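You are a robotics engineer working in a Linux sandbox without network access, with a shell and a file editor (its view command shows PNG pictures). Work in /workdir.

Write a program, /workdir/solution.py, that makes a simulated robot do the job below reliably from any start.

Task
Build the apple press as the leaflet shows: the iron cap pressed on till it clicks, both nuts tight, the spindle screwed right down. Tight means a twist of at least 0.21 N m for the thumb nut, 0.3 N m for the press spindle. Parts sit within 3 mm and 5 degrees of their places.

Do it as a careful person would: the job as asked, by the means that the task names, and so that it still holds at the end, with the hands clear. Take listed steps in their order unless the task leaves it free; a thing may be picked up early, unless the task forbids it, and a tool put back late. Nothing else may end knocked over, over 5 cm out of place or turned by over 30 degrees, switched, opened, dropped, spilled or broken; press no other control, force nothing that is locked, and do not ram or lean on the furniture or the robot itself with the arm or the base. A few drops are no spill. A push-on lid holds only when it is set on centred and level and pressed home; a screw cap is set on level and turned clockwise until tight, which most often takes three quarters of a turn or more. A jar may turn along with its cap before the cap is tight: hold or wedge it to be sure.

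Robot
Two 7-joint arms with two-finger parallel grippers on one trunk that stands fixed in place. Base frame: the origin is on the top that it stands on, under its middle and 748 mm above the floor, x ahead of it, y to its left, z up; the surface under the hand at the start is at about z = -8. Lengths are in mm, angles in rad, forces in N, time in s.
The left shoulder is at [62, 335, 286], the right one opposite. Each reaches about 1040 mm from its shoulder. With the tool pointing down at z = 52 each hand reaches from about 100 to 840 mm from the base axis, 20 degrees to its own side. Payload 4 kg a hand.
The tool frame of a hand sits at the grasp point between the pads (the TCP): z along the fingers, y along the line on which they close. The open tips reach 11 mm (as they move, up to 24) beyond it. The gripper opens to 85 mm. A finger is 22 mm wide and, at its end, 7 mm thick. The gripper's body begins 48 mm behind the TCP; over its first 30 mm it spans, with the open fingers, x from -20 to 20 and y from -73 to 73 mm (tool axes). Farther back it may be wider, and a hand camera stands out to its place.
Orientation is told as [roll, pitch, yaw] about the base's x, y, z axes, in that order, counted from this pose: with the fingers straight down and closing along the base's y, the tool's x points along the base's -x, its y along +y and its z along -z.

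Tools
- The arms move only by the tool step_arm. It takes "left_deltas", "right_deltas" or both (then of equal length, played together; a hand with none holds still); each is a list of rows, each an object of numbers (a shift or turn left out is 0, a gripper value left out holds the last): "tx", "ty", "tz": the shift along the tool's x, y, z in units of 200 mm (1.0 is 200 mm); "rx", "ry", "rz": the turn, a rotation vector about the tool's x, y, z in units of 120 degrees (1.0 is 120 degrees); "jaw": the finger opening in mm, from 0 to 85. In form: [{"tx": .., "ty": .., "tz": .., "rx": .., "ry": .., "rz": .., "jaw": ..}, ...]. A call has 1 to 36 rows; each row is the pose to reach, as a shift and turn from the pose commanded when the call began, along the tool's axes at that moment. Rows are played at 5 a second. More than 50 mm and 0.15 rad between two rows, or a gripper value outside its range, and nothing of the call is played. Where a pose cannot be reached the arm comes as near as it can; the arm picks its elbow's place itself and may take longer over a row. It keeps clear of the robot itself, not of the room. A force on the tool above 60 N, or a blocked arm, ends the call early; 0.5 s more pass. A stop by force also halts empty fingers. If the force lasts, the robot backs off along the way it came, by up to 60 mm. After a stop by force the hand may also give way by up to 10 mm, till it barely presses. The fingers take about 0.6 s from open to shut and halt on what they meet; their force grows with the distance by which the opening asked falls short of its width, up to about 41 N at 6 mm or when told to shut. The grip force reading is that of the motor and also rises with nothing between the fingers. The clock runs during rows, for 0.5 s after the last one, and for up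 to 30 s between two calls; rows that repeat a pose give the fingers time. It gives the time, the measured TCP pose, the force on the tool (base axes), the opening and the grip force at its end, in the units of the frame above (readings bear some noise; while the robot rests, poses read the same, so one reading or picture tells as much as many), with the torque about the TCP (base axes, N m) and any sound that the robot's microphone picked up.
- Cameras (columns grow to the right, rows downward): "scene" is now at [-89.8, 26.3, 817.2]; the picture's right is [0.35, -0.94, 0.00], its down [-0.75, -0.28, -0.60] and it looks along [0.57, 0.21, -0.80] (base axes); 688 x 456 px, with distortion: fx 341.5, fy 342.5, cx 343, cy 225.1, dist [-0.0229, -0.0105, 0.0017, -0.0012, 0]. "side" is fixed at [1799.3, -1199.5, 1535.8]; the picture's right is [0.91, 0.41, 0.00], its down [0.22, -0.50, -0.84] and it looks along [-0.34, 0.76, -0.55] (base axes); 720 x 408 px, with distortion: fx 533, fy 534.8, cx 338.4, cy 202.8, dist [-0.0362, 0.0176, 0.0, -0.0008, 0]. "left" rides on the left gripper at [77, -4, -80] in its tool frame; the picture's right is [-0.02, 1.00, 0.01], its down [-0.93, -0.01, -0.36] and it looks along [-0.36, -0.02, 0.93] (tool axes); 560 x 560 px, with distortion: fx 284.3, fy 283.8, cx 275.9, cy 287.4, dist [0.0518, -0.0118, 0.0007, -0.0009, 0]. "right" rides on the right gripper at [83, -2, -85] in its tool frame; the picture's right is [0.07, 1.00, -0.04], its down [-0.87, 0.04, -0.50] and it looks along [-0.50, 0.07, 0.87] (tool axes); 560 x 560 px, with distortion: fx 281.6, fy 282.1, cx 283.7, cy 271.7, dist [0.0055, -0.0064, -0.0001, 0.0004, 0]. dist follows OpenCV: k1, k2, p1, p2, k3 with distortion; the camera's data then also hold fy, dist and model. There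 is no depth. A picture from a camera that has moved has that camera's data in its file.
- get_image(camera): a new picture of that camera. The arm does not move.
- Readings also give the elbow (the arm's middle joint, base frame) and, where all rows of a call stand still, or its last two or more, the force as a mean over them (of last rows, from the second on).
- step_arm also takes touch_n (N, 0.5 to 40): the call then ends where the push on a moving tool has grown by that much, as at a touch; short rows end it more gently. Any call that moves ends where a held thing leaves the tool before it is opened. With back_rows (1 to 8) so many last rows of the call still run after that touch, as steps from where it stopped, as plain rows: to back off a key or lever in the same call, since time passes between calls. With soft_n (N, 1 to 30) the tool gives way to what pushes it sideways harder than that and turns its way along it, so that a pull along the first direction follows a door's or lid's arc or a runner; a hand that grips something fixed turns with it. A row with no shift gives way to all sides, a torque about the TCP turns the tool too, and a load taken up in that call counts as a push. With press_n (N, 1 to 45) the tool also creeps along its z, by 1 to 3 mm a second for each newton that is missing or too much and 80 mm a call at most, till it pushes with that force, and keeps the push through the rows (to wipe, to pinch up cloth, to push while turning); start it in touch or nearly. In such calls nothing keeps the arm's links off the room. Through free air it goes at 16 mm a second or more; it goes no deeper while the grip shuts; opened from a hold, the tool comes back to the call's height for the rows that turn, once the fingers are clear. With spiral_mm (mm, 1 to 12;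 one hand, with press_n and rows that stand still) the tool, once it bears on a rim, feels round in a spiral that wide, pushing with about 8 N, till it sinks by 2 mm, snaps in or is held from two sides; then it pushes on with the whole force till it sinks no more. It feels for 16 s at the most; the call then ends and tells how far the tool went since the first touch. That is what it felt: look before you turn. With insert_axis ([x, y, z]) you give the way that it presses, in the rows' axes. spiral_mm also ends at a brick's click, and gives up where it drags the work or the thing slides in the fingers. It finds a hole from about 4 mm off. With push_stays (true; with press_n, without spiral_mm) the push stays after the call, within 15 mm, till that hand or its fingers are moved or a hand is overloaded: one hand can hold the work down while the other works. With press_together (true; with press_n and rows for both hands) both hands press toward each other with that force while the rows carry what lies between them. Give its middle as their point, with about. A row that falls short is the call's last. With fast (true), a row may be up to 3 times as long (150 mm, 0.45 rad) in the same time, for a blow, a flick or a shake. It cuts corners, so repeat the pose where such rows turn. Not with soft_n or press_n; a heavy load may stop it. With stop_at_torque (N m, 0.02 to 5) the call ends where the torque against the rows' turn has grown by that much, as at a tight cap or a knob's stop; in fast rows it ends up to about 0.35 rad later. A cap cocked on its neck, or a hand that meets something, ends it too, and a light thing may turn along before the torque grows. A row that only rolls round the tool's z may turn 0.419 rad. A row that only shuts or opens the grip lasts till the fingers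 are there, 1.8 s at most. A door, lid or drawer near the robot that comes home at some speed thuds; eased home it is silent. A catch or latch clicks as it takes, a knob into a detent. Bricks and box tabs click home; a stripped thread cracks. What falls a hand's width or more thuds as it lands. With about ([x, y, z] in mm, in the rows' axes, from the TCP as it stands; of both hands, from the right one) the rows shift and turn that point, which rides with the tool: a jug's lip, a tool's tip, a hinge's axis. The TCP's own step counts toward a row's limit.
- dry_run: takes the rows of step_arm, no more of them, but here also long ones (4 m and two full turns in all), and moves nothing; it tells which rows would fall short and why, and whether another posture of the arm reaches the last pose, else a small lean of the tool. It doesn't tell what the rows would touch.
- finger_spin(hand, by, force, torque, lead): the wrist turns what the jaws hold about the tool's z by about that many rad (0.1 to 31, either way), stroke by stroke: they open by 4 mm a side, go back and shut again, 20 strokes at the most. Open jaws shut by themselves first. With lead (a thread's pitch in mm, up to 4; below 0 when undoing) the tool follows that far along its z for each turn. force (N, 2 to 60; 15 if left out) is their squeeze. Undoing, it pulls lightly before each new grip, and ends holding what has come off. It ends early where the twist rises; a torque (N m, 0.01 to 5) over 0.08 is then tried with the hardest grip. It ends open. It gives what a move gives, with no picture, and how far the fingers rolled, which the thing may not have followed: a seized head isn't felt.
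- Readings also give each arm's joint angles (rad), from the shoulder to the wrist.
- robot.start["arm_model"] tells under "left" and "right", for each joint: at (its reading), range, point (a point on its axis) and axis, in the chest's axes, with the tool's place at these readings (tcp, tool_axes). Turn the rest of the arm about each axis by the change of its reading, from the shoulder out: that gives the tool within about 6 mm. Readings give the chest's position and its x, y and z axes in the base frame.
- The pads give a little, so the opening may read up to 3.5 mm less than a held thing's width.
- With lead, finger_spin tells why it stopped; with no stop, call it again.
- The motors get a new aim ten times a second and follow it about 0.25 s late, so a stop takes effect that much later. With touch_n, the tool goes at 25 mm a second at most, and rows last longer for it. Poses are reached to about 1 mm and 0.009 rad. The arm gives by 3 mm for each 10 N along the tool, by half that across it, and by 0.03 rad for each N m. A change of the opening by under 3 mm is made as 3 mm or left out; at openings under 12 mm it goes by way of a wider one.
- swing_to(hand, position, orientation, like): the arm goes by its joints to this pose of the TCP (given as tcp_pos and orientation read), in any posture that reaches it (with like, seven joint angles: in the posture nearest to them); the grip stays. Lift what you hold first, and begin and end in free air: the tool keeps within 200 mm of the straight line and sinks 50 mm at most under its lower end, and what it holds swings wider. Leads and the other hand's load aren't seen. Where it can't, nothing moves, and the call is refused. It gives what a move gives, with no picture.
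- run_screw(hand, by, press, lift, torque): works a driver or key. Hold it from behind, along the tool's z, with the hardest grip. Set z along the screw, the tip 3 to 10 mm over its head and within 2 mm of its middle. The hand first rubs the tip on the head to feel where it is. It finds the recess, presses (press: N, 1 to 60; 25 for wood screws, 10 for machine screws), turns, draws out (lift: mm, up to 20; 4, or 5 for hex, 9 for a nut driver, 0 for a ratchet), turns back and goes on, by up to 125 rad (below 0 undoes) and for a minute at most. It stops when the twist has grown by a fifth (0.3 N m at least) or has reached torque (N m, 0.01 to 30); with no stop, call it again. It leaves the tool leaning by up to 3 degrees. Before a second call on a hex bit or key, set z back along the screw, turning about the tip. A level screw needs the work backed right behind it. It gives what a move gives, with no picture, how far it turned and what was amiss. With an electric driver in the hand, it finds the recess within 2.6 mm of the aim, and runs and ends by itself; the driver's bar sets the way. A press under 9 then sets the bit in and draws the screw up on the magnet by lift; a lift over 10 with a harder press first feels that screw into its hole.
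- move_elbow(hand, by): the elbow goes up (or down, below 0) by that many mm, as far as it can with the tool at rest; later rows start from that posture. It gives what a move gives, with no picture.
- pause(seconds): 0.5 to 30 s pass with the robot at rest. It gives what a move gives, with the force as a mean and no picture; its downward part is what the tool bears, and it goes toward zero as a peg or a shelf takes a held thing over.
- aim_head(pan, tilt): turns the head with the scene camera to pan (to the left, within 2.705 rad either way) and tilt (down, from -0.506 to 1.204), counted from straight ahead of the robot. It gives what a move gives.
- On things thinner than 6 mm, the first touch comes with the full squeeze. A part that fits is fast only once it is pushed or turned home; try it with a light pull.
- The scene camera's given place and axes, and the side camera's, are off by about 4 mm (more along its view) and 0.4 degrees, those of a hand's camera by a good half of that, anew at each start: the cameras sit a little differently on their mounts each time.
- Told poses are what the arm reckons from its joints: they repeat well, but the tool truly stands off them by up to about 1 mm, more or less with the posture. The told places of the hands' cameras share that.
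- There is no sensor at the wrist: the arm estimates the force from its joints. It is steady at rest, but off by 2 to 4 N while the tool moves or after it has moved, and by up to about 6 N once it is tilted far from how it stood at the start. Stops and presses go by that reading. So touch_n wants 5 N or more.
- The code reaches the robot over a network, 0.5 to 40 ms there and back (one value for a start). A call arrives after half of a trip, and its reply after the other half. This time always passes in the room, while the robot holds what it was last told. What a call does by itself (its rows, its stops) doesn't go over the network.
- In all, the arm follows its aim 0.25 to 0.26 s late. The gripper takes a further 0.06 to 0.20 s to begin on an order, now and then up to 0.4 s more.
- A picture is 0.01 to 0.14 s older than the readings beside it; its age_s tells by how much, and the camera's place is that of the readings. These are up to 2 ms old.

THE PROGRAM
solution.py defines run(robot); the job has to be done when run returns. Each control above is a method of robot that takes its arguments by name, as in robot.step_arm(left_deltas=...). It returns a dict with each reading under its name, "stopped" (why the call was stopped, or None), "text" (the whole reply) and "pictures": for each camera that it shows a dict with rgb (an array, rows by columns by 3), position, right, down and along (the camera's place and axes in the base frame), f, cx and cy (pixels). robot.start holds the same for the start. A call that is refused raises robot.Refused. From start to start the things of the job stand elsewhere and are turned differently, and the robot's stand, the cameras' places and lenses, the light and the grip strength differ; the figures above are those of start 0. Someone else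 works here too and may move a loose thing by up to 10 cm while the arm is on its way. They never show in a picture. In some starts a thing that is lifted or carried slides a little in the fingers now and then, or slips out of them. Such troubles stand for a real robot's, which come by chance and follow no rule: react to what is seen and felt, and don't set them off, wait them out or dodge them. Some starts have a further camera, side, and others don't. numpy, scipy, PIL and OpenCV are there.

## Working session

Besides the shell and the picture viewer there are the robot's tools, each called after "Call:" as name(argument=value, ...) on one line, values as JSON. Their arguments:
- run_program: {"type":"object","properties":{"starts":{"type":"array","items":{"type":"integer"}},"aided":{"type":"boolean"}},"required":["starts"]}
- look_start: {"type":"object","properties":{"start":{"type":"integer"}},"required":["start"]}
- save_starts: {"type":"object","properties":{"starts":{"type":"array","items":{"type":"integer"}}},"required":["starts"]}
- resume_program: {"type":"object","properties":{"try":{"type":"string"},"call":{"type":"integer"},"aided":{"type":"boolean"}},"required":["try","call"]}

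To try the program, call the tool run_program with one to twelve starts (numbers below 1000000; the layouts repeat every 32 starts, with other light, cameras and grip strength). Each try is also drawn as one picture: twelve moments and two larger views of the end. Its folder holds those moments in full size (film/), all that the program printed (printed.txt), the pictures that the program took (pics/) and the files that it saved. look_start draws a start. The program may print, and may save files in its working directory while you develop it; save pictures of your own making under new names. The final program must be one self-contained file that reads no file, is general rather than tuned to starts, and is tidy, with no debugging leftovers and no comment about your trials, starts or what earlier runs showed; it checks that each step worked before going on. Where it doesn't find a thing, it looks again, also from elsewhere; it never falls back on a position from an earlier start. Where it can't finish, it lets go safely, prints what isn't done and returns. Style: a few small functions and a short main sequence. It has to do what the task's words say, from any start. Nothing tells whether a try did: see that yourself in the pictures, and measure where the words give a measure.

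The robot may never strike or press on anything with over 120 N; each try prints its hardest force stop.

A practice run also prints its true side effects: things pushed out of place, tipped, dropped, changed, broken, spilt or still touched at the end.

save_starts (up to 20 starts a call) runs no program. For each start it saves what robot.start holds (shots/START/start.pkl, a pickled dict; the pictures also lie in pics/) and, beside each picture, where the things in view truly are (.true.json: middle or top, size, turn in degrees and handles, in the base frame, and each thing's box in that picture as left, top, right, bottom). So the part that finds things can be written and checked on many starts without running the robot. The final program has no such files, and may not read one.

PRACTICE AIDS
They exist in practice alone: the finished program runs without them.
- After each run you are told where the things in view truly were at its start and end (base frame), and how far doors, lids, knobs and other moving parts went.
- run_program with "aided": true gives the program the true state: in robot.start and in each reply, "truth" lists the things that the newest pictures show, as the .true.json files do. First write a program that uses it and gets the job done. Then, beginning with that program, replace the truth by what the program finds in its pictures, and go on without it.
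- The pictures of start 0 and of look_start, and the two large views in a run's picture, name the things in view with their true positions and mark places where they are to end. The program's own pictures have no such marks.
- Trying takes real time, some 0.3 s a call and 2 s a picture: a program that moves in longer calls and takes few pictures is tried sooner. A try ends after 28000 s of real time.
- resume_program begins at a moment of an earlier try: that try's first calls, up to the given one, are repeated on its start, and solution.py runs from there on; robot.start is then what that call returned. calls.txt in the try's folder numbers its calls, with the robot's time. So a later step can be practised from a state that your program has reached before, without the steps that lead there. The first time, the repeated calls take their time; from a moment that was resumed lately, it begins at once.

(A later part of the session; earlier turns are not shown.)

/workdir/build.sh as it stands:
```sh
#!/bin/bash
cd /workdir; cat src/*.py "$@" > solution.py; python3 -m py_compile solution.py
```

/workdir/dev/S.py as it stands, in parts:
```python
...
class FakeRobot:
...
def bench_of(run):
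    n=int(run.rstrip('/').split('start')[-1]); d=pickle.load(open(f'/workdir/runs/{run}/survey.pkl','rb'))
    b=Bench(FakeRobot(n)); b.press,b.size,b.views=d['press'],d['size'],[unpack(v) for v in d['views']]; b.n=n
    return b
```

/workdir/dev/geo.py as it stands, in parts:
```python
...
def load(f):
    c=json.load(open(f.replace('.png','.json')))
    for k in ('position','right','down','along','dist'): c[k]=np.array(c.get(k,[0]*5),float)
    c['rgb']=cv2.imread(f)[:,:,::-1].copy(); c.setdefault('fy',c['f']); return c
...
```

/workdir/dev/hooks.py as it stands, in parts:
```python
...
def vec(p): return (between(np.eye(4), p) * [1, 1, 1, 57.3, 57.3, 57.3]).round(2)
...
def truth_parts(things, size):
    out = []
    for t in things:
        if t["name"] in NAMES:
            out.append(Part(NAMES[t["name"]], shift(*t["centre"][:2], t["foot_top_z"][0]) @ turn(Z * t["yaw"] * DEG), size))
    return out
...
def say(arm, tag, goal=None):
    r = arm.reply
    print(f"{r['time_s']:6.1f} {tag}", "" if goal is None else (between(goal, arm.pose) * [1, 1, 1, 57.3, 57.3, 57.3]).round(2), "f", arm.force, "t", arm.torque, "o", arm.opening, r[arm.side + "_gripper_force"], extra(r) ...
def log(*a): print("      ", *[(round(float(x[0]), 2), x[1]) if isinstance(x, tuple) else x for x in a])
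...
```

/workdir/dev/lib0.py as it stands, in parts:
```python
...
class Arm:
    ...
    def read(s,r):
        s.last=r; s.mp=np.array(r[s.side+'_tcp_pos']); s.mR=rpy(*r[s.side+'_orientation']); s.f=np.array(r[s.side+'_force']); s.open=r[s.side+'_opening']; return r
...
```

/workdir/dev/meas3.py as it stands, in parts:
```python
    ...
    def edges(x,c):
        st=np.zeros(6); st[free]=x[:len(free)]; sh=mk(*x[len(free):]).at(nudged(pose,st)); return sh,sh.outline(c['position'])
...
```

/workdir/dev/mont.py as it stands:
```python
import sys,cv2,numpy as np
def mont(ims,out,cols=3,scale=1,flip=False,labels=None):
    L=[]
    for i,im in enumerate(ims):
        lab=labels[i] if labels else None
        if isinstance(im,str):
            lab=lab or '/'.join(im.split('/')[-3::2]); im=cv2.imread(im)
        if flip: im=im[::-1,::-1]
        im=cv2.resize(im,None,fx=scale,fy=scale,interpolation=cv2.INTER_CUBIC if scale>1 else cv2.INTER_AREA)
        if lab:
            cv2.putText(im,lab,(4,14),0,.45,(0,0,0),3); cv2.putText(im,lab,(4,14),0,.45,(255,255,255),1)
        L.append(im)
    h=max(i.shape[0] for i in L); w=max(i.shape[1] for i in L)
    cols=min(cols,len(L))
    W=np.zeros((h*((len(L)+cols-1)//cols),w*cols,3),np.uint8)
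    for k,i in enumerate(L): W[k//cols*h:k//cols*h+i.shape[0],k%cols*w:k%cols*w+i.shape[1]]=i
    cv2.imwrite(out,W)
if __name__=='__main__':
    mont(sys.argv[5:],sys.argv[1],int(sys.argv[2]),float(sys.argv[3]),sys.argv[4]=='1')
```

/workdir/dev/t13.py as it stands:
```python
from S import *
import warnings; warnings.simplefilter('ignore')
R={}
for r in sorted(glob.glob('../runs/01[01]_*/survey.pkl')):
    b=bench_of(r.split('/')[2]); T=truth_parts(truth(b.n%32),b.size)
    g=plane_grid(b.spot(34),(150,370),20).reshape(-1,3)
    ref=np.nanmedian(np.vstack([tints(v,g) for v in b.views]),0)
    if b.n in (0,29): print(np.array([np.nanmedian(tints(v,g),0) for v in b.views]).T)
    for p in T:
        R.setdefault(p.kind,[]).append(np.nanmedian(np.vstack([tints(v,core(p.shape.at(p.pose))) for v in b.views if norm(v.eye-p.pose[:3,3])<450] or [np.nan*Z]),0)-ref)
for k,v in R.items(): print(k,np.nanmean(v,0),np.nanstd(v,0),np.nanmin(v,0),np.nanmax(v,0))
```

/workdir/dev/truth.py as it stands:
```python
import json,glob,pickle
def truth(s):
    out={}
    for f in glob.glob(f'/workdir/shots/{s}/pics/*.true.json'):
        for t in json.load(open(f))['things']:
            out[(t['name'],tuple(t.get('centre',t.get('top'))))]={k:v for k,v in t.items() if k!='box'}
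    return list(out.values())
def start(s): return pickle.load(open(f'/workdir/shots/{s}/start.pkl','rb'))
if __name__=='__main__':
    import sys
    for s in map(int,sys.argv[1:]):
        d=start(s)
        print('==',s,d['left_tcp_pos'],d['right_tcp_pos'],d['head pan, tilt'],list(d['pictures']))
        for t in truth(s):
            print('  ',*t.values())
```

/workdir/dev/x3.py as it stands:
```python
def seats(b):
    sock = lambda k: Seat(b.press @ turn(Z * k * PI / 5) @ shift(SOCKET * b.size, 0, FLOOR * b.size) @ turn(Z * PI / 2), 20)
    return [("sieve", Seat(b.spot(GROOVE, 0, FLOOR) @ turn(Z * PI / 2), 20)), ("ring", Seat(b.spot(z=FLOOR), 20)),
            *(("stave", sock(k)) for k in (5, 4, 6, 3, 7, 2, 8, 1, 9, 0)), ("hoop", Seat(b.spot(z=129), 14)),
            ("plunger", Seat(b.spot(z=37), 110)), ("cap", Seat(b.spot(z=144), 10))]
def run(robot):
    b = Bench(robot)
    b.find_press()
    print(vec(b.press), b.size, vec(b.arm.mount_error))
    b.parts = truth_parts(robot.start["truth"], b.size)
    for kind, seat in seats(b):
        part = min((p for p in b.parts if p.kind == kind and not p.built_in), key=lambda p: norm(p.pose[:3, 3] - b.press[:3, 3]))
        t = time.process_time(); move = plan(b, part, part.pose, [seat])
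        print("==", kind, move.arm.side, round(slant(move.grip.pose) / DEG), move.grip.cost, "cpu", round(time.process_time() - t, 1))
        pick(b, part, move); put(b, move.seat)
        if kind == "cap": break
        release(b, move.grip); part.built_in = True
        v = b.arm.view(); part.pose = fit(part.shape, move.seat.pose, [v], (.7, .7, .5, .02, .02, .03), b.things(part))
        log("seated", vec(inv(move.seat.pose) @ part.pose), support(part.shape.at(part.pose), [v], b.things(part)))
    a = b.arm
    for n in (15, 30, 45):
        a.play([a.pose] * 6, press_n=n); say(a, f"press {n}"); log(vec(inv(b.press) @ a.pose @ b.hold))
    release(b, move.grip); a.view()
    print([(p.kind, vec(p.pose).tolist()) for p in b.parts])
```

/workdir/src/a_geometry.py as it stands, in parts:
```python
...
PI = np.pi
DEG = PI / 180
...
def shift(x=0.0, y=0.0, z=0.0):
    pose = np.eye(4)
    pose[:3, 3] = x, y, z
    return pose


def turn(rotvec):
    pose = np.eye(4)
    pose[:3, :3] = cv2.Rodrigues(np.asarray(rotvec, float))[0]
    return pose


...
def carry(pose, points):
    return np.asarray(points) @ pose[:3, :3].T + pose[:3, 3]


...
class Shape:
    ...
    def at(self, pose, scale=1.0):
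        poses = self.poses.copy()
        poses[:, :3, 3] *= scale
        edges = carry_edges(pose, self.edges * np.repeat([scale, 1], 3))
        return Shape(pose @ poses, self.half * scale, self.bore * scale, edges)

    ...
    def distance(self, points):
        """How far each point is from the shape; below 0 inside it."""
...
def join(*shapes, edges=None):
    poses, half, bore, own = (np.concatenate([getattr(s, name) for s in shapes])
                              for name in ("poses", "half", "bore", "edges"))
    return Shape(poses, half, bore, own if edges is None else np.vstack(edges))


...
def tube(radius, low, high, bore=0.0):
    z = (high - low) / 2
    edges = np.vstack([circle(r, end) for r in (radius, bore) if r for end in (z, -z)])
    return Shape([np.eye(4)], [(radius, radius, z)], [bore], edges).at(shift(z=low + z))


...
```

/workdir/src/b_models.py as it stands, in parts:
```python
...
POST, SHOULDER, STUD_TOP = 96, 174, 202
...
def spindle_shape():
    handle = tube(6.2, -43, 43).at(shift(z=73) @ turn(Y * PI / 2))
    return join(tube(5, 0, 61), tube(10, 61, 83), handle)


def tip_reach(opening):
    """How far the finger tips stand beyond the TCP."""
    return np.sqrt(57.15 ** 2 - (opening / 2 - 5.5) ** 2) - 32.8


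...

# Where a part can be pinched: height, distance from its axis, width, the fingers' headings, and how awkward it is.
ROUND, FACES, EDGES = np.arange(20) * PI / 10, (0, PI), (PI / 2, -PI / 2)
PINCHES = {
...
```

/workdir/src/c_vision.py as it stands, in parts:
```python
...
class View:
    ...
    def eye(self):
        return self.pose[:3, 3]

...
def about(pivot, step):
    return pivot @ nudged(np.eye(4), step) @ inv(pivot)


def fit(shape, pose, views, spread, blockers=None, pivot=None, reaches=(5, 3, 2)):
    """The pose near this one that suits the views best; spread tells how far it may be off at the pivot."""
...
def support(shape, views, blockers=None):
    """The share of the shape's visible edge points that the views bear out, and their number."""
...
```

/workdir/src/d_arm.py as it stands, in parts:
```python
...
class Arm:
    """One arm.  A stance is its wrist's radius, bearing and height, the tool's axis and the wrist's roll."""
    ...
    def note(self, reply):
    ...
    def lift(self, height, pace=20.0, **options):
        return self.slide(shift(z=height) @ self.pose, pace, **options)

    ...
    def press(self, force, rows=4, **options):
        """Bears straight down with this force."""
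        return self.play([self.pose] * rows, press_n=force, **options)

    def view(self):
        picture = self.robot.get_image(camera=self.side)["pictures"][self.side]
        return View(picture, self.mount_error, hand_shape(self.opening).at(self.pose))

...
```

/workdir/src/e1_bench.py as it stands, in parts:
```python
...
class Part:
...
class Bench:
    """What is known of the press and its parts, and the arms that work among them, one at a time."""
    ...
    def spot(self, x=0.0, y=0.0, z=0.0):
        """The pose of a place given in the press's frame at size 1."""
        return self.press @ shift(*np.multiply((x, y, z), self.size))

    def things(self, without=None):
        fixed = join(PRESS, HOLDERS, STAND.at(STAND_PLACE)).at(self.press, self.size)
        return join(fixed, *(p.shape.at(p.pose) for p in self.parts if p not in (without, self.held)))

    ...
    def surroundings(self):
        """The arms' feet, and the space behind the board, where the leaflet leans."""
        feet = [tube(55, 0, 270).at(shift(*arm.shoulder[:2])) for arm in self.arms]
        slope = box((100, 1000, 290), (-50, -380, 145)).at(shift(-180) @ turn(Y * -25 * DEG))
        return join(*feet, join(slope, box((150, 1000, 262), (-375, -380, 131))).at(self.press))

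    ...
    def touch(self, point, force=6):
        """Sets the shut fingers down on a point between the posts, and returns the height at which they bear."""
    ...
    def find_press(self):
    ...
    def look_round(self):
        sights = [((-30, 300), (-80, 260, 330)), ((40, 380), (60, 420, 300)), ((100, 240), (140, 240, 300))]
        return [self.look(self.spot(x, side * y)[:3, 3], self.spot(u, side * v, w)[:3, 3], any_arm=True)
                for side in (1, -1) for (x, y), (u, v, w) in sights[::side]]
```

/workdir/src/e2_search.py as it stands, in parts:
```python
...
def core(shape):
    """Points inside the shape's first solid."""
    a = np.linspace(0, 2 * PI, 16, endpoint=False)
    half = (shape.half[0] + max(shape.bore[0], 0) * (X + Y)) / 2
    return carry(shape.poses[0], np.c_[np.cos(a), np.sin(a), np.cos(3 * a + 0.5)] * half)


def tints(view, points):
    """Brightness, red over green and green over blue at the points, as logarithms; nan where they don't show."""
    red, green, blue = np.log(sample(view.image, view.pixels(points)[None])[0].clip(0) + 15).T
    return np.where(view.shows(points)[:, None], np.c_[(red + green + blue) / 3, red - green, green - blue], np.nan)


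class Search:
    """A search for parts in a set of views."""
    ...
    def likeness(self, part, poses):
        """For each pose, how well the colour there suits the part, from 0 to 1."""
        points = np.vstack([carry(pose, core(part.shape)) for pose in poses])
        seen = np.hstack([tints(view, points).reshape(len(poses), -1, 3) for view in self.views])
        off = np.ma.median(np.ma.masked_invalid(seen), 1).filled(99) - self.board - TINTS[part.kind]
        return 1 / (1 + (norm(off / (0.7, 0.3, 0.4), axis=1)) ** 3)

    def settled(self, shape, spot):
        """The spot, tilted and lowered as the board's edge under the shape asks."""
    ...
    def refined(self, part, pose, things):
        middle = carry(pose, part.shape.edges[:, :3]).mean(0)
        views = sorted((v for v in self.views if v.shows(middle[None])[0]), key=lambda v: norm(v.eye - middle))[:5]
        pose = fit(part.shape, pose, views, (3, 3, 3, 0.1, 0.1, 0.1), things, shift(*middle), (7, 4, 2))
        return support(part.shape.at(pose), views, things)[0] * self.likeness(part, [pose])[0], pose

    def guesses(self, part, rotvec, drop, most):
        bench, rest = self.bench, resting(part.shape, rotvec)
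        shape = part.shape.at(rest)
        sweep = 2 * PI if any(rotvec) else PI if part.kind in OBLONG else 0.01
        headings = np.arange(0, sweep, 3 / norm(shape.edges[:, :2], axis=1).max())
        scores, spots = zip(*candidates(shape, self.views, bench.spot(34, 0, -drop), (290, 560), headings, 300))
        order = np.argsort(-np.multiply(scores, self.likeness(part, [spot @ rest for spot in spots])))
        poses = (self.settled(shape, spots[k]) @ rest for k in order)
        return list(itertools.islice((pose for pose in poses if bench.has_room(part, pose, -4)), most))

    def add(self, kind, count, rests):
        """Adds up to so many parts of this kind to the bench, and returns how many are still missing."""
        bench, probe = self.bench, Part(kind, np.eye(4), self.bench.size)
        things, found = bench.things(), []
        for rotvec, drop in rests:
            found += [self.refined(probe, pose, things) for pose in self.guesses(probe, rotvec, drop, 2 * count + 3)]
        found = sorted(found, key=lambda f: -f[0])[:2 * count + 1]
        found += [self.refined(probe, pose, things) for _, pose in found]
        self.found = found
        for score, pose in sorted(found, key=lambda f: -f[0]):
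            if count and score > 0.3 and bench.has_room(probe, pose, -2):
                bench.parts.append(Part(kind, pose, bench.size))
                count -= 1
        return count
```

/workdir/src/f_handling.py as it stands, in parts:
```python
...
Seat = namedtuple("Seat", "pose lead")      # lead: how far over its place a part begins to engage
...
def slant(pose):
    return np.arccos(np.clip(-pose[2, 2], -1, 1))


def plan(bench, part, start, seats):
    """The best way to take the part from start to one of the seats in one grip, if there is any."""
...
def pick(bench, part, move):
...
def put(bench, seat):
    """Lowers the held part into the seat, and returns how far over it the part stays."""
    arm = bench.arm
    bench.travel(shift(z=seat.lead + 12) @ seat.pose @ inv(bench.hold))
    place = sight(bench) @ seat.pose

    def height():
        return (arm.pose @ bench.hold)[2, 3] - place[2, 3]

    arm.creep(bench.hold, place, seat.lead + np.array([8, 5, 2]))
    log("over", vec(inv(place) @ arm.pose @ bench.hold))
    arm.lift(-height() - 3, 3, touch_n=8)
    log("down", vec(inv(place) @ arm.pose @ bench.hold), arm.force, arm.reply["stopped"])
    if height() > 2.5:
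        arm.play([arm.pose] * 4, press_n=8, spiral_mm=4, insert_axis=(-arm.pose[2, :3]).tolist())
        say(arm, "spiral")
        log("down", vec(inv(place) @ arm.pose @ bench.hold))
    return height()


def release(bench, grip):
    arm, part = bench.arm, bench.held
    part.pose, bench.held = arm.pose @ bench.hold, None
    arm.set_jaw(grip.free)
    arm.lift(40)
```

View /workdir/view/a.png

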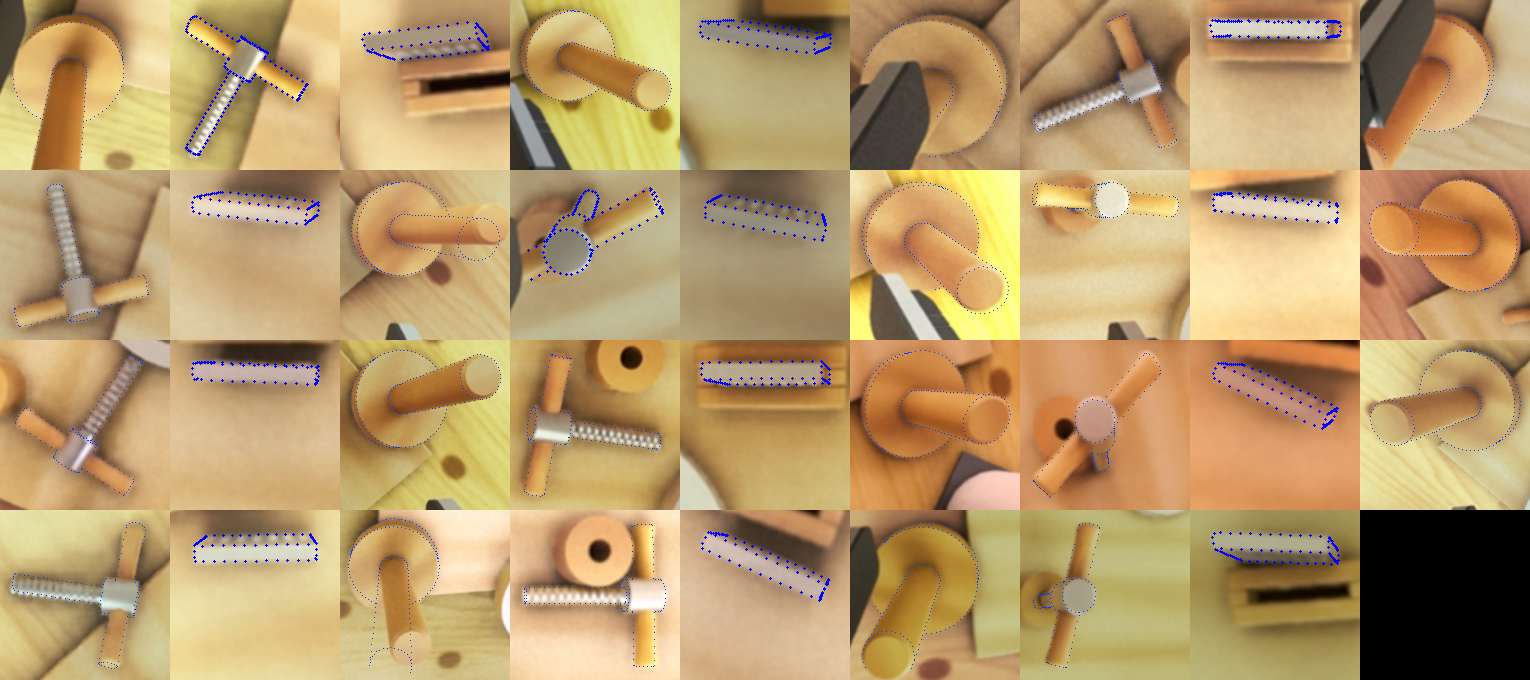

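```bash
cd /workdir/dev; cat > t14.py <<'E'
from S import *
from multiprocessing import Pool
cv2.setNumThreads(1)
def one(a):
    r,kind=a; b=bench_of(r); S=Search(b,b.views)
    b.parts=[Part(k,p,b.size) for k,p in pickle.load(open(f'../runs/{r}/parts.pkl','rb')) if k!=kind]
    S.add(kind,{'nut':2}.get(kind,1),[(0*X,0)]+([(X*1.49,0),(X*1.49,10)] if kind=='spindle' else [])); pr=Part(kind,np.eye(4),b.size); o=[];L=[];ims=[]
    for sc,p in sorted(S.found,key=lambda f:-f[0]):
        if len(L)<2 and all(norm((p-q)[:3,3])>12 for q in L):
            L.append(p); o.append(f"{sc:.2f} {vec(inv(b.press)@p).round()} {np.nanmedian(np.vstack([tints(v,core(pr.shape.at(p))) for v in b.views]),0)-S.board}")
    return r[4:]+' '+kind+' '+' | '.join(o)
for r in Pool(2).map(one,[('010_start0','sieve'),('010_start13','sieve'),('011_start7','sieve'),('011_start7','nut'),('011_start14','nut'),('010_start13','nut'),('010_start2','nut')]+[(r,'spindle') for r in ('010_start0','010_start13','010_start2','011_start21','011_start5','011_start7')]): print(r)
E
OMP_NUM_THREADS=1 python3 t14.py
```

```text
start0 sieve 0.59 [166. 122.   0.   1.  -0.  90.] [-0.03 -0.02 -0.14] | 0.50 [-236.  -84.  -10.   -2.   -5.    3.] [ 0.08 -0.1  -0.12]
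start13 sieve 0.51 [139. 129.  -1.   0.  -1.  81.] [ 0.16 -0.09 -0.32] | 0.51 [-235.   -6.  -10.   -4.   -6.  176.] [ 0.09 -0.1  -0.27]
start7 sieve 0.51 [168. 116.   0.   0.  -0.  85.] [-0.12  0.02 -0.27] | 0.48 [ 202. -284.   -2.   -6.  -12.   90.] [ 0.03  0.1  -0.13]
start7 nut 0.22 [ -46. -346.    0.   -0.   -2.   -0.] [-0.7   0.2   0.13] | 0.22 [148. -86.  -0.   0.   1.   0.] [-0.5   0.18  1.01]
start14 nut 0.18 [  62. -335.   -2.    0.    1.   -0.] [-0.56  0.24  0.08] | 0.15 [ 250. -318.  -12.    6.    2.   -0.] [-0.23  0.23  0.3 ]
start13 nut 0.37 [161. -80.  -1.   1.  -1.  -0.] [-0.58  0.31  0.87] | 0.33 [159. -34.  -0.   0.   0.  -0.] [-0.58  0.31  0.88]
start2 nut 0.52 [129. -80.   0.   0.   1.  -0.] [-0.26  0.11  0.46] | 0.46 [163. -41.  -0.  -1.  -0.  -0.] [-0.22  0.09  0.48]
start0 spindle 0.34 [ 13. 421.  -6.  63.  60.  54.] [ 0.21 -0.11 -0.2 ] | 0.27 [-208.  -52.   -5.   -5. -128. -126.] [ 0.03 -0.1  -0.11]
start13 spindle 0.24 [-13. 432.  -6.  67.  58.  52.] [ 0.28 -0.11 -0.37] | 0.23 [-199.   21.   -5.   -8. -122. -126.] [ 0.06 -0.09 -0.25]
start2 spindle 0.44 [-30. 361.   6.  72.  54.  47.] [ 0.11 -0.1  -0.23] | 0.27 [-268.  -92.   -5.   72.   67.   66.] [-0.03 -0.12 -0.19]
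start21 spindle 0.33 [ 67. 322.   3.  -2.  -1.  80.] [0.04 0.01 0.11] | 0.28 [-195.  -79.   -5.   -3.  123.  129.] [ 0.01 -0.06 -0.14]
start5 spindle 0.38 [ 51. 427.  -6.  67.  38.  20.] [-0.01 -0.08 -0.24] | 0.28 [-212.  -57.   -4.   73.   71.   68.] [ 0.19 -0.11 -0.2 ]
start7 spindle 0.34 [ 62. 314.   3.   1.   4. 163.] [-0.1   0.13 -0.01] | 0.29 [-212.  -62.   13.   77.   74.   67.] [ 0.15 -0.07 -0.28]
```

```bash
cd /workdir && python3 - <<'E'
p='src/e2_search.py'; s=open(p).read()
s=s.replace("clip(0) + 15)","clip(0) + 40)")
s=s.replace('''        middle = carry(pose, part.shape.edges[:, :3]).mean(0)
''','''        middle = (pose @ part.shape.poses[0])[:3, 3]
''').replace("middle))[:5]","middle))[:6]")
s=s.replace('''        found += [self.refined(probe, pose, things) for _, pose in found]
''','''        found += [self.refined(probe, pose, things) for _, pose in found]
        for a in np.arange(12) * 2.4:
            pose = max(found, key=lambda f: f[0])[1]
            lean = about(shift(*(pose @ probe.shape.poses[0])[:3, 3]), np.r_[0, 0, 0, np.cos(a), np.sin(a), 0] / 9)
            found.append(self.refined(probe, lean @ pose, things))
''')
s=s.replace("(0.7, 0.3, 0.4)","(0.6, 0.25, 0.33)")
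s=s.replace('''        poses = (self.settled(shape, spots[k]) @ rest for k in order)
''','''        clear = bench.surroundings().distance([spot[:3, 3] + 25 * Z for spot in spots]) > 10
        poses = (self.settled(shape, spots[k]) @ rest for k in order if clear[k])
''')
open(p,'w').write(s)
E
cd dev; python3 - <<'E'
s=open('t13.py').read()
s=s.replace("T=truth_parts(truth(b.n%32),b.size)","T=[Part(k,p,b.size) for k,p in pickle.load(open(r.replace('survey','parts'),'rb'))]+([Part('nut',b.press@shift(148,-86),b.size)] if b.n==7 else [])").replace("    if b.n in (0,29)","    if 0").replace("R.setdefault(p.kind,[])","R.setdefault(p.kind+str(p.pose[2,2]>.5),[])")
open('t13.py','w').write(s)
E
python3 t13.py
```

```text
hoopTrue [ 0.11 -0.07 -0.18] [0.07 0.02 0.04] [-0.01 -0.09 -0.24] [ 0.23 -0.02 -0.1 ]
beamTrue [-0.3   0.54 -0.18] [0.07 0.06 0.11] [-0.39  0.44 -0.32] [-0.1   0.63  0.08]
ringTrue [ 0.36 -0.12 -0.23] [0.06 0.02 0.05] [ 0.2  -0.16 -0.3 ] [ 0.44 -0.08 -0.12]
plungerTrue [-0.05  0.13  0.15] [0.09 0.05 0.09] [-0.16  0.05  0.02] [0.17 0.24 0.28]
staveTrue [-0.36  0.21  0.11] [0.12 0.05 0.09] [-0.64  0.11 -0.09] [-0.1   0.32  0.33]
capTrue [-0.72 -0.08 -0.24] [0.05 0.03 0.05] [-0.8  -0.12 -0.3 ] [-0.66 -0.02 -0.16]
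nutTrue [-0.26  0.15  0.49] [0.1  0.05 0.08] [-0.42  0.08  0.35] [-0.09  0.25  0.64]
spindleFalse [ 0.05 -0.07 -0.18] [0.05 0.02 0.05] [-0.02 -0.1  -0.24] [ 0.14 -0.03 -0.09]
sieveTrue [ 0.05 -0.06 -0.18] [0.08 0.03 0.05] [-0.1  -0.09 -0.27] [ 0.19  0.01 -0.09]
spindleTrue [-0.    0.03  0.03] [0.05 0.05 0.03] [-0.08 -0.01 -0.01] [0.04 0.11 0.07]
```

```bash
cd /workdir && python3 - <<'E'
p='src/b_models.py'; s=open(p).read()
a=s.index("TINTS = "); b=s.index("\n# Where a part can")
s=s[:a]+'''TINTS = {"hoop": (0.11, -0.07, -0.18), "beam": (-0.3, 0.54, -0.2), "ring": (0.36, -0.12, -0.23),
         "plunger": (-0.05, 0.13, 0.15), "stave": (-0.36, 0.21, 0.11), "cap": (-0.72, -0.08, -0.24),
         "nut": (-0.26, 0.15, 0.5), "spindle": (0.03, -0.06, -0.18), "sieve": (0.05, -0.06, -0.18)}
'''+s[b:]
s=s.replace('''    handle = tube(6.2, -43, 43).at(shift(z=73) @ turn(Y * PI / 2))
    return join(tube(5, 0, 61), tube(10, 61, 83), handle)''','''    handle = tube(5.9, -42.5, 42.5).at(shift(z=73) @ turn(Y * PI / 2))
    return join(tube(10, 61, 83), tube(5, 0, 61), handle)''')
open(p,'w').write(s)
E
cd dev; OMP_NUM_THREADS=1 python3 t10.py; cd ..; python3 - <<'E'
s=open('dev/x3.py').read()
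a=s.index("def run(")
s=s[:a].replace('("cap", Seat(b.spot(z=144), 10))]','("cap", Seat(b.spot(z=144), 10))]')+'''def save(b):
    print("STATE", repr(dict(press=b.press.round(5).tolist(), size=float(b.size), errors=[a.mount_error.round(5).tolist() for a in b.arms], parts=[(p.kind, p.pose.round(5).tolist(), p.built_in) for p in b.parts])), file=open("state.txt", "w"))
def run(robot):
    b = Bench(robot)
    b.find_press()
    print(vec(b.press), b.size, vec(b.arm.mount_error))
    b.parts = truth_parts(robot.start["truth"], b.size)
    s = Search(b, b.views + b.look_round()); s.add("nut", 2, [(0 * X, 0)]); s.add("spindle", 1, [(X * 1.49, 10)])
    for kind, seat in seats(b):
        part = min((p for p in b.parts if p.kind == kind and not p.built_in), key=lambda p: norm(p.pose[:3, 3] - b.press[:3, 3]))
        t = time.process_time(); move = plan(b, part, part.pose, [seat])
        print("==", kind, move.arm.side, round(slant(move.grip.pose) / DEG), move.grip.cost, "cpu", round(time.process_time() - t, 1))
        pick(b, part, move); put(b, move.seat)
        release(b, move.grip); part.built_in = True
        v = b.arm.view(); part.pose = fit(part.shape, move.seat.pose, [v], (.7, .7, .5, .02, .02, .03), b.things(part))
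        log("seated", vec(inv(move.seat.pose) @ part.pose), support(part.shape.at(part.pose), [v], b.things(part)))
    z = b.touch(b.spot(z=165)[:3, 3]); say(b.arm, f"touch {(z - b.press[2, 3]) / b.size}")
    for n in (15, 25, 35, 45):
        b.arm.press(n); say(b.arm, f"press {n} {(b.arm.pose[2, 3] - tip_reach(0) - b.press[2, 3]) / b.size}")
    b.arm.lift(80); save(b)
'''
open('dev/x3.py','w').write(s)
p='src/f_handling.py'; s=open(p).read()
s=s.replace("if height() > 2.5:",'if height() > {"hoop": 7, "cap": 12}.get(bench.held.kind, 2.5):')
open(p,'w').write(s)
E
./build.sh dev/hooks.py dev/x3.py
```

```text
start0 hoo .75/.22 bea .40/.16 rin .80/.17 plu .58/.00 sta .59/.36 cap .79/.17 nut .69/.13 spi .40/.21 sie .59/.22 57s
start13 hoo .73/.24 bea .60/.24 rin .78/.17 plu .58/.00 sta .49/.29 cap .69/.18 nut .57/.13 spi .35/.21 sie .53/.21 51s
start2 hoo .79/.21 bea .76/.27 rin .84/.15 plu .66/.19 sta .54/.30 cap .78/.18 nut .57/.14 spi .48/.26 sie .60/.23 ERR2 53s
start14 hoo .75/.21 bea .62/.23 rin .80/.14 plu .52/.15 sta .45/.29 cap .72/.20 nut .00/.18 MISS spi .48/.17 sie .57/.20 51s
start16 hoo .81/.20 bea .50/.19 rin .74/.10 plu .64/.16 sta .58/.33 cap .78/.09 nut .65/.20 spi .50/.22 sie .56/.25 54s
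start21 hoo .78/.24 bea .66/.25 rin .84/.13 plu .58/.19 sta .54/.31 cap .77/.10 nut .66/.15 spi .47/.19 sie .59/.19 56s
start23 hoo .69/.23 bea .61/.23 ERR2 rin .76/.14 plu .53/.24 sta .50/.34 ERR2 MISS cap .74/.19 nut .62/.17 spi .43/.18 sie .55/.24 54s
start28 hoo .76/.23 bea .68/.24 rin .71/.15 plu .66/.17 sta .51/.30 cap .67/.16 nut .50/.08 spi .41/.00 sie .49/.19 55s
start29 hoo .75/.20 bea .56/.26 rin .77/.09 plu .50/.19 sta .45/.32 cap .68/.19 nut .54/.09 spi .46/.17 sie .54/.21 57s
start5 hoo .77/.22 bea .74/.29 rin .82/.15 plu .58/.20 sta .46/.34 cap .78/.23 nut .64/.21 spi .47/.21 sie .64/.25 51s
start6 hoo .74/.21 bea .57/.26 rin .68/.14 plu .52/.15 sta .46/.26 cap .65/.19 nut .59/.13 spi .45/.26 sie .54/.19 53s
start7 hoo .71/.18 bea .70/.28 rin .79/.17 plu .50/.18 sta .42/.27 cap .67/.20 nut .57/.19 spi .41/.22 sie .50/.46 54s
```

Call:
run_program(starts=[0], aided=true)

```text
start 0: the program ran to its end; ended at 472 s after 276 calls; force stops 0; side effects: none; picture: runs/012_start0/film.png
truly, at the start (base frame, mm): oak stave middle [570.0, -75.0, 59.0], turned 94.0 degrees; oak stave middle [566.0, -31.0, 59.0], turned -85.0 degrees; oak stave middle [562.0, 14.0, 59.0], turned -85.0 degrees; oak stave middle [558.0, 58.0, 59.0], turned -85.0 degrees; oak stave middle [531.0, 115.0, 59.0], turned 94.0 degrees; oak stave middle [469.0, -84.0, 59.0], turned -85.0 degrees; oak stave middle [443.0, -47.0, 59.0], turned 92.0 degrees; oak stave middle [460.0, 4.0, 59.0], turned -87.0 degrees; oak stave middle [456.0, 49.0, 59.0], turned -85.0 degrees; oak stave middle [452.0, 93.0, 59.0], turned -85.0 degrees; drain ring middle [574.0, 477.0, 8.0], turned -161.0 degrees; spout sieve middle [630.0, 398.0, 25.0], turned -84.0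 degrees; basket hoop middle [420.0, 460.0, 12.0], turned 169.0 degrees; wooden plunger middle [318.0, 626.0, 60.0], turned 106.0 degrees; cross beam middle [621.0, -108.0, 14.0], turned -82.0 degrees; iron cap middle [609.0, 551.0, 11.0], turned -56.0 degrees
truly, at the end (base frame, mm): oak stave middle [528.0, 267.0, 86.0], turned -85.0 degrees; oak stave middle [496.0, 214.0, 86.0], turned 24.0 degrees; oak stave middle [487.0, 313.0, 86.0], turned -12.0 degrees; oak stave middle [454.0, 310.0, 86.0], turned 23.0 degrees; oak stave middle [423.0, 257.0, 86.0], turned -85.0 degrees; oak stave middle [520.0, 235.0, 86.0], turned 59.0 degrees; oak stave middle [515.0, 296.0, 86.0], turned 131.0 degrees; oak stave middle [464.0, 211.0, 86.0], turned -13.0 degrees; oak stave middle [436.0, 228.0, 86.0], turned -49.0 degrees; oak stave middle [430.0, 289.0, 86.0], turned 58.0 degrees; drain ring middle [476.0, 262.0, 35.0], turned 132.0 degrees; spout sieve middle [561.0, 270.0, 52.0], turned 95.0 degrees; basket hoop middle [475.0, 262.0, 137.0], turned 95.0 degrees; wooden plunger middle [476.0, 262.0, 96.0], turned -175.0 degrees; cross beam middle [621.0, -108.0, 14.0], turned -82.0 degrees; iron cap middle [476.0, 262.0, 151.0], turned -13.0 degrees
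.02  0.14  0.08  0.23  0.04 -0.21] (0.83, 64)
== hoop left 0 0.0 cpu 0.2
       pregrasp [-0.45  0.4  -0.31 -0.07  0.11  0.  ] (0.82, 197)
 398.2 at [-0.13  0.63 -0.42 -0.22 -0.28  0.27] f [ 1.3 -0.4  1.2] t [0.15 0.17 0.1 ] o 32.5 0.0 []
 399.4 shut 15.5 [-0.03  0.73 -0.22 -0.07 -0.45  0.32] f [ 1.6 -0.1  1.1] t [0.2  0.1  0.09] o 13.2 40.9 []
       hold [-0.27  0.33  0.69 -0.09 -0.47  0.04] (0.78, 113)
       press [ 0.02 -0.27  0.33  0.    0.   -0.04] (0.72, 301)
       over [-0.2  -0.08 16.08  0.21 -0.05  0.06]
       down [-0.64 -1.2   4.65  0.03  0.08 -0.45] [ 2.5 -0.5  1.6] stopped in row 7 (left hand): the force on the tool changed by as much as was asked; the commanded pose now lies on the row's line, as far along as the tool got
       seated [ 0.34  0.26  0.06 -0.05  0.01 -0.  ] (0.84, 191)
== plunger left 0 0.0 cpu 0.2
       pregrasp [ 0.08 -0.36 -0.12 -0.14 -0.23  0.01] (0.72, 188)
 418.6 at [ 0.02  0.24 -0.29 -0.04 -0.33 -0.01] f [ 0.7 -0.1  1.6] t [ 0.13 -0.03 -0.02] o 44.4 0.1 []
 420.3 shut 27.2 [ 0.52  1.04 -0.49  0.42 -0.12  0.11] f [ 1.1 -0.4  0.8] t [ 0.12 -0.05 -0.02] o 26.8 40.9 []
       hold [-0.34  0.16 -0.65  0.18  0.33 -0.  ] (0.72, 155)
       press [ 0.15 -0.06 -0.11  0.    0.    0.02] (0.59, 322)
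       over [  0.2   -0.13 111.69   0.02  -0.16   0.37]
       down [-0.22  0.19 -0.41 -0.09 -0.13  0.48] [-0.3  0.6  4.5] None
       seated [-0.65  0.06 -0.15 -0.18 -0.23 -0.  ] (0.61, 127)
== cap left 0 0.0 cpu 0.2
       pregrasp [ 0.24  0.41 -0.1   0.02  0.02  0.  ] (0.75, 73)
 446.6 at [-0.58  0.28 -0.53 -0.06  0.06 -0.01] f [0.6 0.1 0.4] t [ 0.01 -0.02  0.1 ] o 52.0 0.0 []
 448.3 shut 34.8 [ 0.02  0.28 -0.03 -0.03  0.01 -0.01] f [ 0.7 -0.6  0.1] t [0.09 0.01 0.07] o 34.8 40.7 []
       hold [-0.47  0.07 -1.13  0.   -0.13 -0.  ] (0.62, 51)
       press [ 0.08 -0.28  0.12  0.    0.    0.03] (0.67, 327)
       over [-0.55 -0.27 12.47 -0.4   0.1   0.13]
       down [ 0.3  -0.14  0.06 -0.29 -0.02  0.13] [0.8 0.2 7.4] None
       seated [ 0.24 -0.65 -0.03  0.01  0.08 -0.  ] (0.65, 73)
 465.4 touch 159.82764327538916  f [0.6 1.2 6.1] t [-0.04  0.24  0.03] o 0.0 30.9 []
 466.8 press 15 158.6946690115646  f [-2.5  1.1 13.7] t [0.02 0.31 0.02] o 0.0 30.9 ['heard: snap']
 468.1 press 25 158.59167135121692  f [-4.3  2.1 25.7] t [ 0.03  0.42 -0.01] o 0.0 31.1 []
 469.5 press 35 158.59167135121692  f [-6.8  2.3 35.8] t [0.05 0.54 0.01] o 0.0 31.0 []
 470.8 press 45 158.6946690115646  f [-9.6  2.4 45.8] t [ 0.06  0.64 -0.03] o 0.0 31.0 []
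```

```bash
cd /workdir; tail -2 runs/012_start0/calls.txt; head -3 runs/012_start0/printed.txt; grep -c spiral runs/012_start0/printed.txt; cat > dev/mkstate.py <<'E'
import sys,pickle
run=sys.argv[1]; n=int(run.split('start')[1]); d=pickle.load(open(f'/workdir/shots/{n%32}/start.pkl','rb'))
sys.path.insert(0,'/workdir/dev')
from S import *
b=Bench(FakeRobot(n))
print("STATE =",open(f'/workdir/runs/{run}/state.txt').read()[6:])
print("ARMS =",[(a.side,a.shoulder.tolist(),a.mount.tolist()) for a in b.arms])
print('''
def restore(robot):
    def init(self, robot, side):
        _, shoulder, mount = ARMS[side == "right"]
        self.robot, self.side, self.shoulder, self.mount = robot, side, np.array(shoulder), np.array(mount)
        self.mount_error = np.array(STATE["errors"][side == "right"]); self.calibrated = not np.allclose(self.mount_error, np.eye(4))
        self.note(robot.start); self.jaw = 0 if robot.start[side + "_gripper_force"] > 20 else min(self.opening, 85)
    Arm.__init__ = init
    b = Bench(robot); b.press, b.size = np.array(STATE["press"]), STATE["size"]
    for k, p, built in STATE["parts"]:
        b.parts.append(Part(k, np.array(p), b.size)); b.parts[-1].built_in = built
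    return b
def save(b):
    print("STATE", repr(dict(press=b.press.round(5).tolist(), size=float(b.size), errors=[a.mount_error.round(5).tolist() for a in b.arms], parts=[(p.kind, p.pose.round(5).tolist(), p.built_in) for p in b.parts])), file=open("state.txt", "w"))
''')
E
python3 dev/mkstate.py 012_start0 > dev/state.py; cat > dev/x5.py <<'E'
def run(robot):
    b = restore(robot); a = b.arm
    for kind, seat in (("beam", Seat(b.spot(z=SHOULDER) @ turn(Z * PI / 2), 28)), ("nut", Seat(b.spot(0, POST, 188), 14))):
        part = min((p for p in b.parts if p.kind == kind and not p.built_in), key=lambda p: norm(p.pose[:3, 3] - b.press[:3, 3]))
        move = plan(b, part, part.pose, [seat])
        print("==", kind, move.arm.side, round(slant(move.grip.pose) / DEG), move.grip.cost)
        pick(b, part, move); put(b, move.seat)
        if kind == "nut": break
        release(b, move.grip); part.built_in = True
        v = b.arm.view(); part.pose = fit(part.shape, move.seat.pose, [v], (.7, .7, .5, .02, .02, .03), b.things(part))
        log("seated", vec(inv(move.seat.pose) @ part.pose), support(part.shape.at(part.pose), [v], b.things(part)))
    a.press(5); say(a, "press", move.seat.pose @ inv(b.hold)); a.view()
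    part.pose = move.seat.pose; part.built_in = True; save(b)
    for k in range(4):
        a.note(robot.finger_spin(hand=a.side, by=3.14, lead=1.25, torque=0.3)); say(a, "spin", move.seat.pose @ inv(b.hold)); a.view()
E
sed -i 's/{"hoop": 7, "cap": 12}/{"hoop": 7, "cap": 12, "nut": 20, "spindle": 60}/' src/f_handling.py; ./build.sh dev/hooks.py dev/state.py dev/x5.py
```

```text
275 470.8 s step_arm
276 472.4 s step_arm
       found 0.8173285940369077 seen at 3.8585845030177657
[475.41 262.23   3.44   0.     0.     5.32] 0.9708958403757182 [ 1.9   1.97 -1.4  -0.2  -0.08 -0.25]
== sieve left 0 0.0 cpu 0.0
2
```

Call:
resume_program(try="012_start0", call=276, aided=true)

```text
start 0: the program ran to its end; ended at 581 s after 37 calls; force stops 0; side effects: the hand isn't clear of press nut1; picture: runs/013_start0/film.png
truly, at the start (base frame, mm): oak stave middle [570.0, -75.0, 59.0], turned 94.0 degrees; oak stave middle [566.0, -31.0, 59.0], turned -85.0 degrees; oak stave middle [562.0, 14.0, 59.0], turned -85.0 degrees; oak stave middle [558.0, 58.0, 59.0], turned -85.0 degrees; oak stave middle [531.0, 115.0, 59.0], turned 94.0 degrees; oak stave middle [469.0, -84.0, 59.0], turned -85.0 degrees; oak stave middle [443.0, -47.0, 59.0], turned 92.0 degrees; oak stave middle [460.0, 4.0, 59.0], turned -87.0 degrees; oak stave middle [456.0, 49.0, 59.0], turned -85.0 degrees; oak stave middle [452.0, 93.0, 59.0], turned -85.0 degrees; drain ring middle [574.0, 477.0, 8.0], turned -161.0 degrees; spout sieve middle [630.0, 398.0, 25.0], turned -84.0 degrees; basket hoop middle [420.0, 460.0, 12.0], turned 169.0 degrees; wooden plunger middle [318.0, 626.0, 60.0], turned 106.0 degrees; cross beam middle [621.0, -108.0, 14.0], turned -82.0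 degrees; iron cap middle [609.0, 551.0, 11.0], turned -56.0 degrees
truly, at the end (base frame, mm): oak stave middle [527.0, 267.0, 86.0], turned -85.0 degrees; oak stave middle [495.0, 214.0, 86.0], turned 23.0 degrees; oak stave middle [486.0, 314.0, 86.0], turned -12.0 degrees; oak stave middle [454.0, 310.0, 86.0], turned 23.0 degrees; oak stave middle [423.0, 258.0, 86.0], turned -85.0 degrees; oak stave middle [520.0, 235.0, 86.0], turned 59.0 degrees; oak stave middle [514.0, 297.0, 86.0], turned 131.0 degrees; oak stave middle [463.0, 211.0, 86.0], turned -13.0 degrees; oak stave middle [436.0, 228.0, 86.0], turned -49.0 degrees; oak stave middle [430.0, 289.0, 86.0], turned 58.0 degrees; drain ring middle [476.0, 262.0, 35.0], turned 132.0 degrees; spout sieve middle [560.0, 270.0, 52.0], turned 95.0 degrees; basket hoop middle [475.0, 263.0, 137.0], turned 95.0 degrees; wooden plunger middle [476.0, 262.0, 96.0], turned -175.0 degrees; cross beam middle [475.0, 263.0, 183.0], turned -84.0 degrees; iron cap middle [476.0, 262.0, 151.0], turned -13.0 degrees
== beam left 0 0.0
       pregrasp [ 0.05  0.26 -0.25  0.03 -0.03  0.3 ] (0.77, 172)
 478.9 at [ 0.65  0.1  -0.15  0.01  0.14  0.19] f [ 0.6 -0.4  0.7] t [ 0.12  0.19 -0.04] o 45.6 0.0 []
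 480.4 shut 28.7 [ 0.65  0.1  -0.05 -0.12  0.24  0.19] f [ 1.  -0.7  0.6] t [ 0.06  0.25 -0.03] o 29.1 41.0 []
       hold [-0.05  0.07 -0.19  0.01  0.12 -0.22] (0.76, 123)
       press [ 0.21 -0.13  0.08  0.    0.    0.  ] (0.66, 93)
       over [ 0.09  0.31 29.27 -0.28 -0.28  0.25]
       down [-0.54  0.14 -0.03 -0.11 -0.05  0.25] [ 0.  -1.4  5.1] None
       seated [-0.18  0.58  0.27 -0.03 -0.09  0.22] (0.73, 157)
== nut left 0 0.0
       pregrasp [ 0.01 -0.25  0.    0.01 -0.01 -0.  ] (0.61, 89)
 500.7 at [-0.59  0.02 -0.23  0.02 -0.24 -0.25] f [1.9 1.  0.7] t [-0.08  0.19  0.07] o 45.6 0.1 []
 501.9 shut 28.2 [-0.59  0.02 -0.33  0.02 -0.24 -0.25] f [1.8 1.2 0.8] t [-0.08  0.19  0.05] o 28.4 41.3 []
       hold [ 0.4  -0.18  0.13  0.02  0.07 -0.  ] (0.67, 59)
       press [ 0.08  0.04 -0.05  0.    0.    0.02] (0.63, 220)
       over [ 0.61  0.62 16.6  -0.02 -0.04 -0.08]
       down [ 0.26  0.07  8.6   0.09 -0.08 -0.08] [ 2.5 -0.1  1.6] stopped in row 6 (left hand): the force on the tool changed by as much as was asked; the commanded pose now lies on the row's line, as far along as the tool got
 513.7 press [-0.07  0.24  8.55  0.03  0.17  0.05] f [ 2.1 -0.1  4. ] t [ 0.05  0.27 -0.02] o 28.4 41.2 []
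 522.8 spin [  -0.47    0.34    6.35   -0.02    0.11 -179.65] f [2.1 0.  0.5] t [0.05 0.32 0.07] o 42.4 0.2 ['fingers rolled: 3.142', 'strokes: 2']
 543.0 spin [ -0.17   0.44   5.35   0.2   -0.09 179.97] f [ 1.  -0.2  1. ] t [0.14 0.07 0.04] o 42.0 0.1 ['fingers rolled: 3.142', 'strokes: 3']
 562.3 spin [  -0.17    0.54    5.15   -0.35    0.71 -179.88] f [ 1.   0.1 -0.6] t [0.06 0.27 0.07] o 42.0 0.1 ['fingers rolled: 3.142', 'strokes: 3']
 581.3 spin [ -0.37   0.44   4.35  -0.1   -0.75 179.86] f [ 1.8 -0.5  0.2] t [0.12 0.13 0.03] o 42.0 0.1 ['fingers rolled: 3.142', 'strokes: 3']
```

```bash
cd /workdir; d=$(ls -d runs/* | tail -1); echo $d; head -20 $d/printed.txt | cut -c1-330; python3 dev/mont.py view/a.png 3 0.9 0 $(ls $d/pics/*_left.png | tail -10 | sed -n '2,3p;5,7p;10p')
```

```text
runs/013_start0
== beam left 0 0.0
       pregrasp [ 0.05  0.26 -0.25  0.03 -0.03  0.3 ] (0.77, 172)
 478.9 at [ 0.65  0.1  -0.15  0.01  0.14  0.19] f [ 0.6 -0.4  0.7] t [ 0.12  0.19 -0.04] o 45.6 0.0 []
 480.4 shut 28.7 [ 0.65  0.1  -0.05 -0.12  0.24  0.19] f [ 1.  -0.7  0.6] t [ 0.06  0.25 -0.03] o 29.1 41.0 []
       hold [-0.05  0.07 -0.19  0.01  0.12 -0.22] (0.76, 123)
       press [ 0.21 -0.13  0.08  0.    0.    0.  ] (0.66, 93)
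       over [ 0.09  0.31 29.27 -0.28 -0.28  0.25]
       down [-0.54  0.14 -0.03 -0.11 -0.05  0.25] [ 0.  -1.4  5.1] None
       seated [-0.18  0.58  0.27 -0.03 -0.09  0.22] (0.73, 157)
== nut left 0 0.0
       pregrasp [ 0.01 -0.25  0.    0.01 -0.01 -0.  ] (0.61, 89)
 500.7 at [-0.59  0.02 -0.23  0.02 -0.24 -0.25] f [1.9 1.  0.7] t [-0.08  0.19  0.07] o 45.6 0.1 []
 501.9 shut 28.2 [-0.59  0.02 -0.33  0.02 -0.24 -0.25] f [1.8 1.2 0.8] t [-0.08  0.19  0.05] o 28.4 41.3 []
       hold [ 0.4  -0.18  0.13  0.02  0.07 -0.  ] (0.67, 59)
       press [ 0.08  0.04 -0.05  0.    0.    0.02] (0.63, 220)
       over [ 0.61  0.62 16.6  -0.02 -0.04 -0.08]
       down [ 0.26  0.07  8.6   0.09 -0.08 -0.08] [ 2.5 -0.1  1.6] stopped in row 6 (left hand): the force on the tool changed by as much as was asked; the commanded pose now lies on the row's line, as far along as the tool got
 513.7 press [-0.07  0.24  8.55  0.03  0.17  0.05] f [ 2.1 -0.1  4. ] t [ 0.05  0.27 -0.02] o 28.4 41.2 []
 522.8 spin [  -0.47    0.34    6.35   -0.02    0.11 -179.65] f [2.1 0.  0.5] t [0.05 0.32 0.07] o 42.4 0.2 ['fingers rolled: 3.142', 'strokes: 2']
 543.0 spin [ -0.17   0.44   5.35   0.2   -0.09 179.97] f [ 1.  -0.2  1. ] t [0.14 0.07 0.04] o 42.0 0.1 ['fingers rolled: 3.142', 'strokes: 3']
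```

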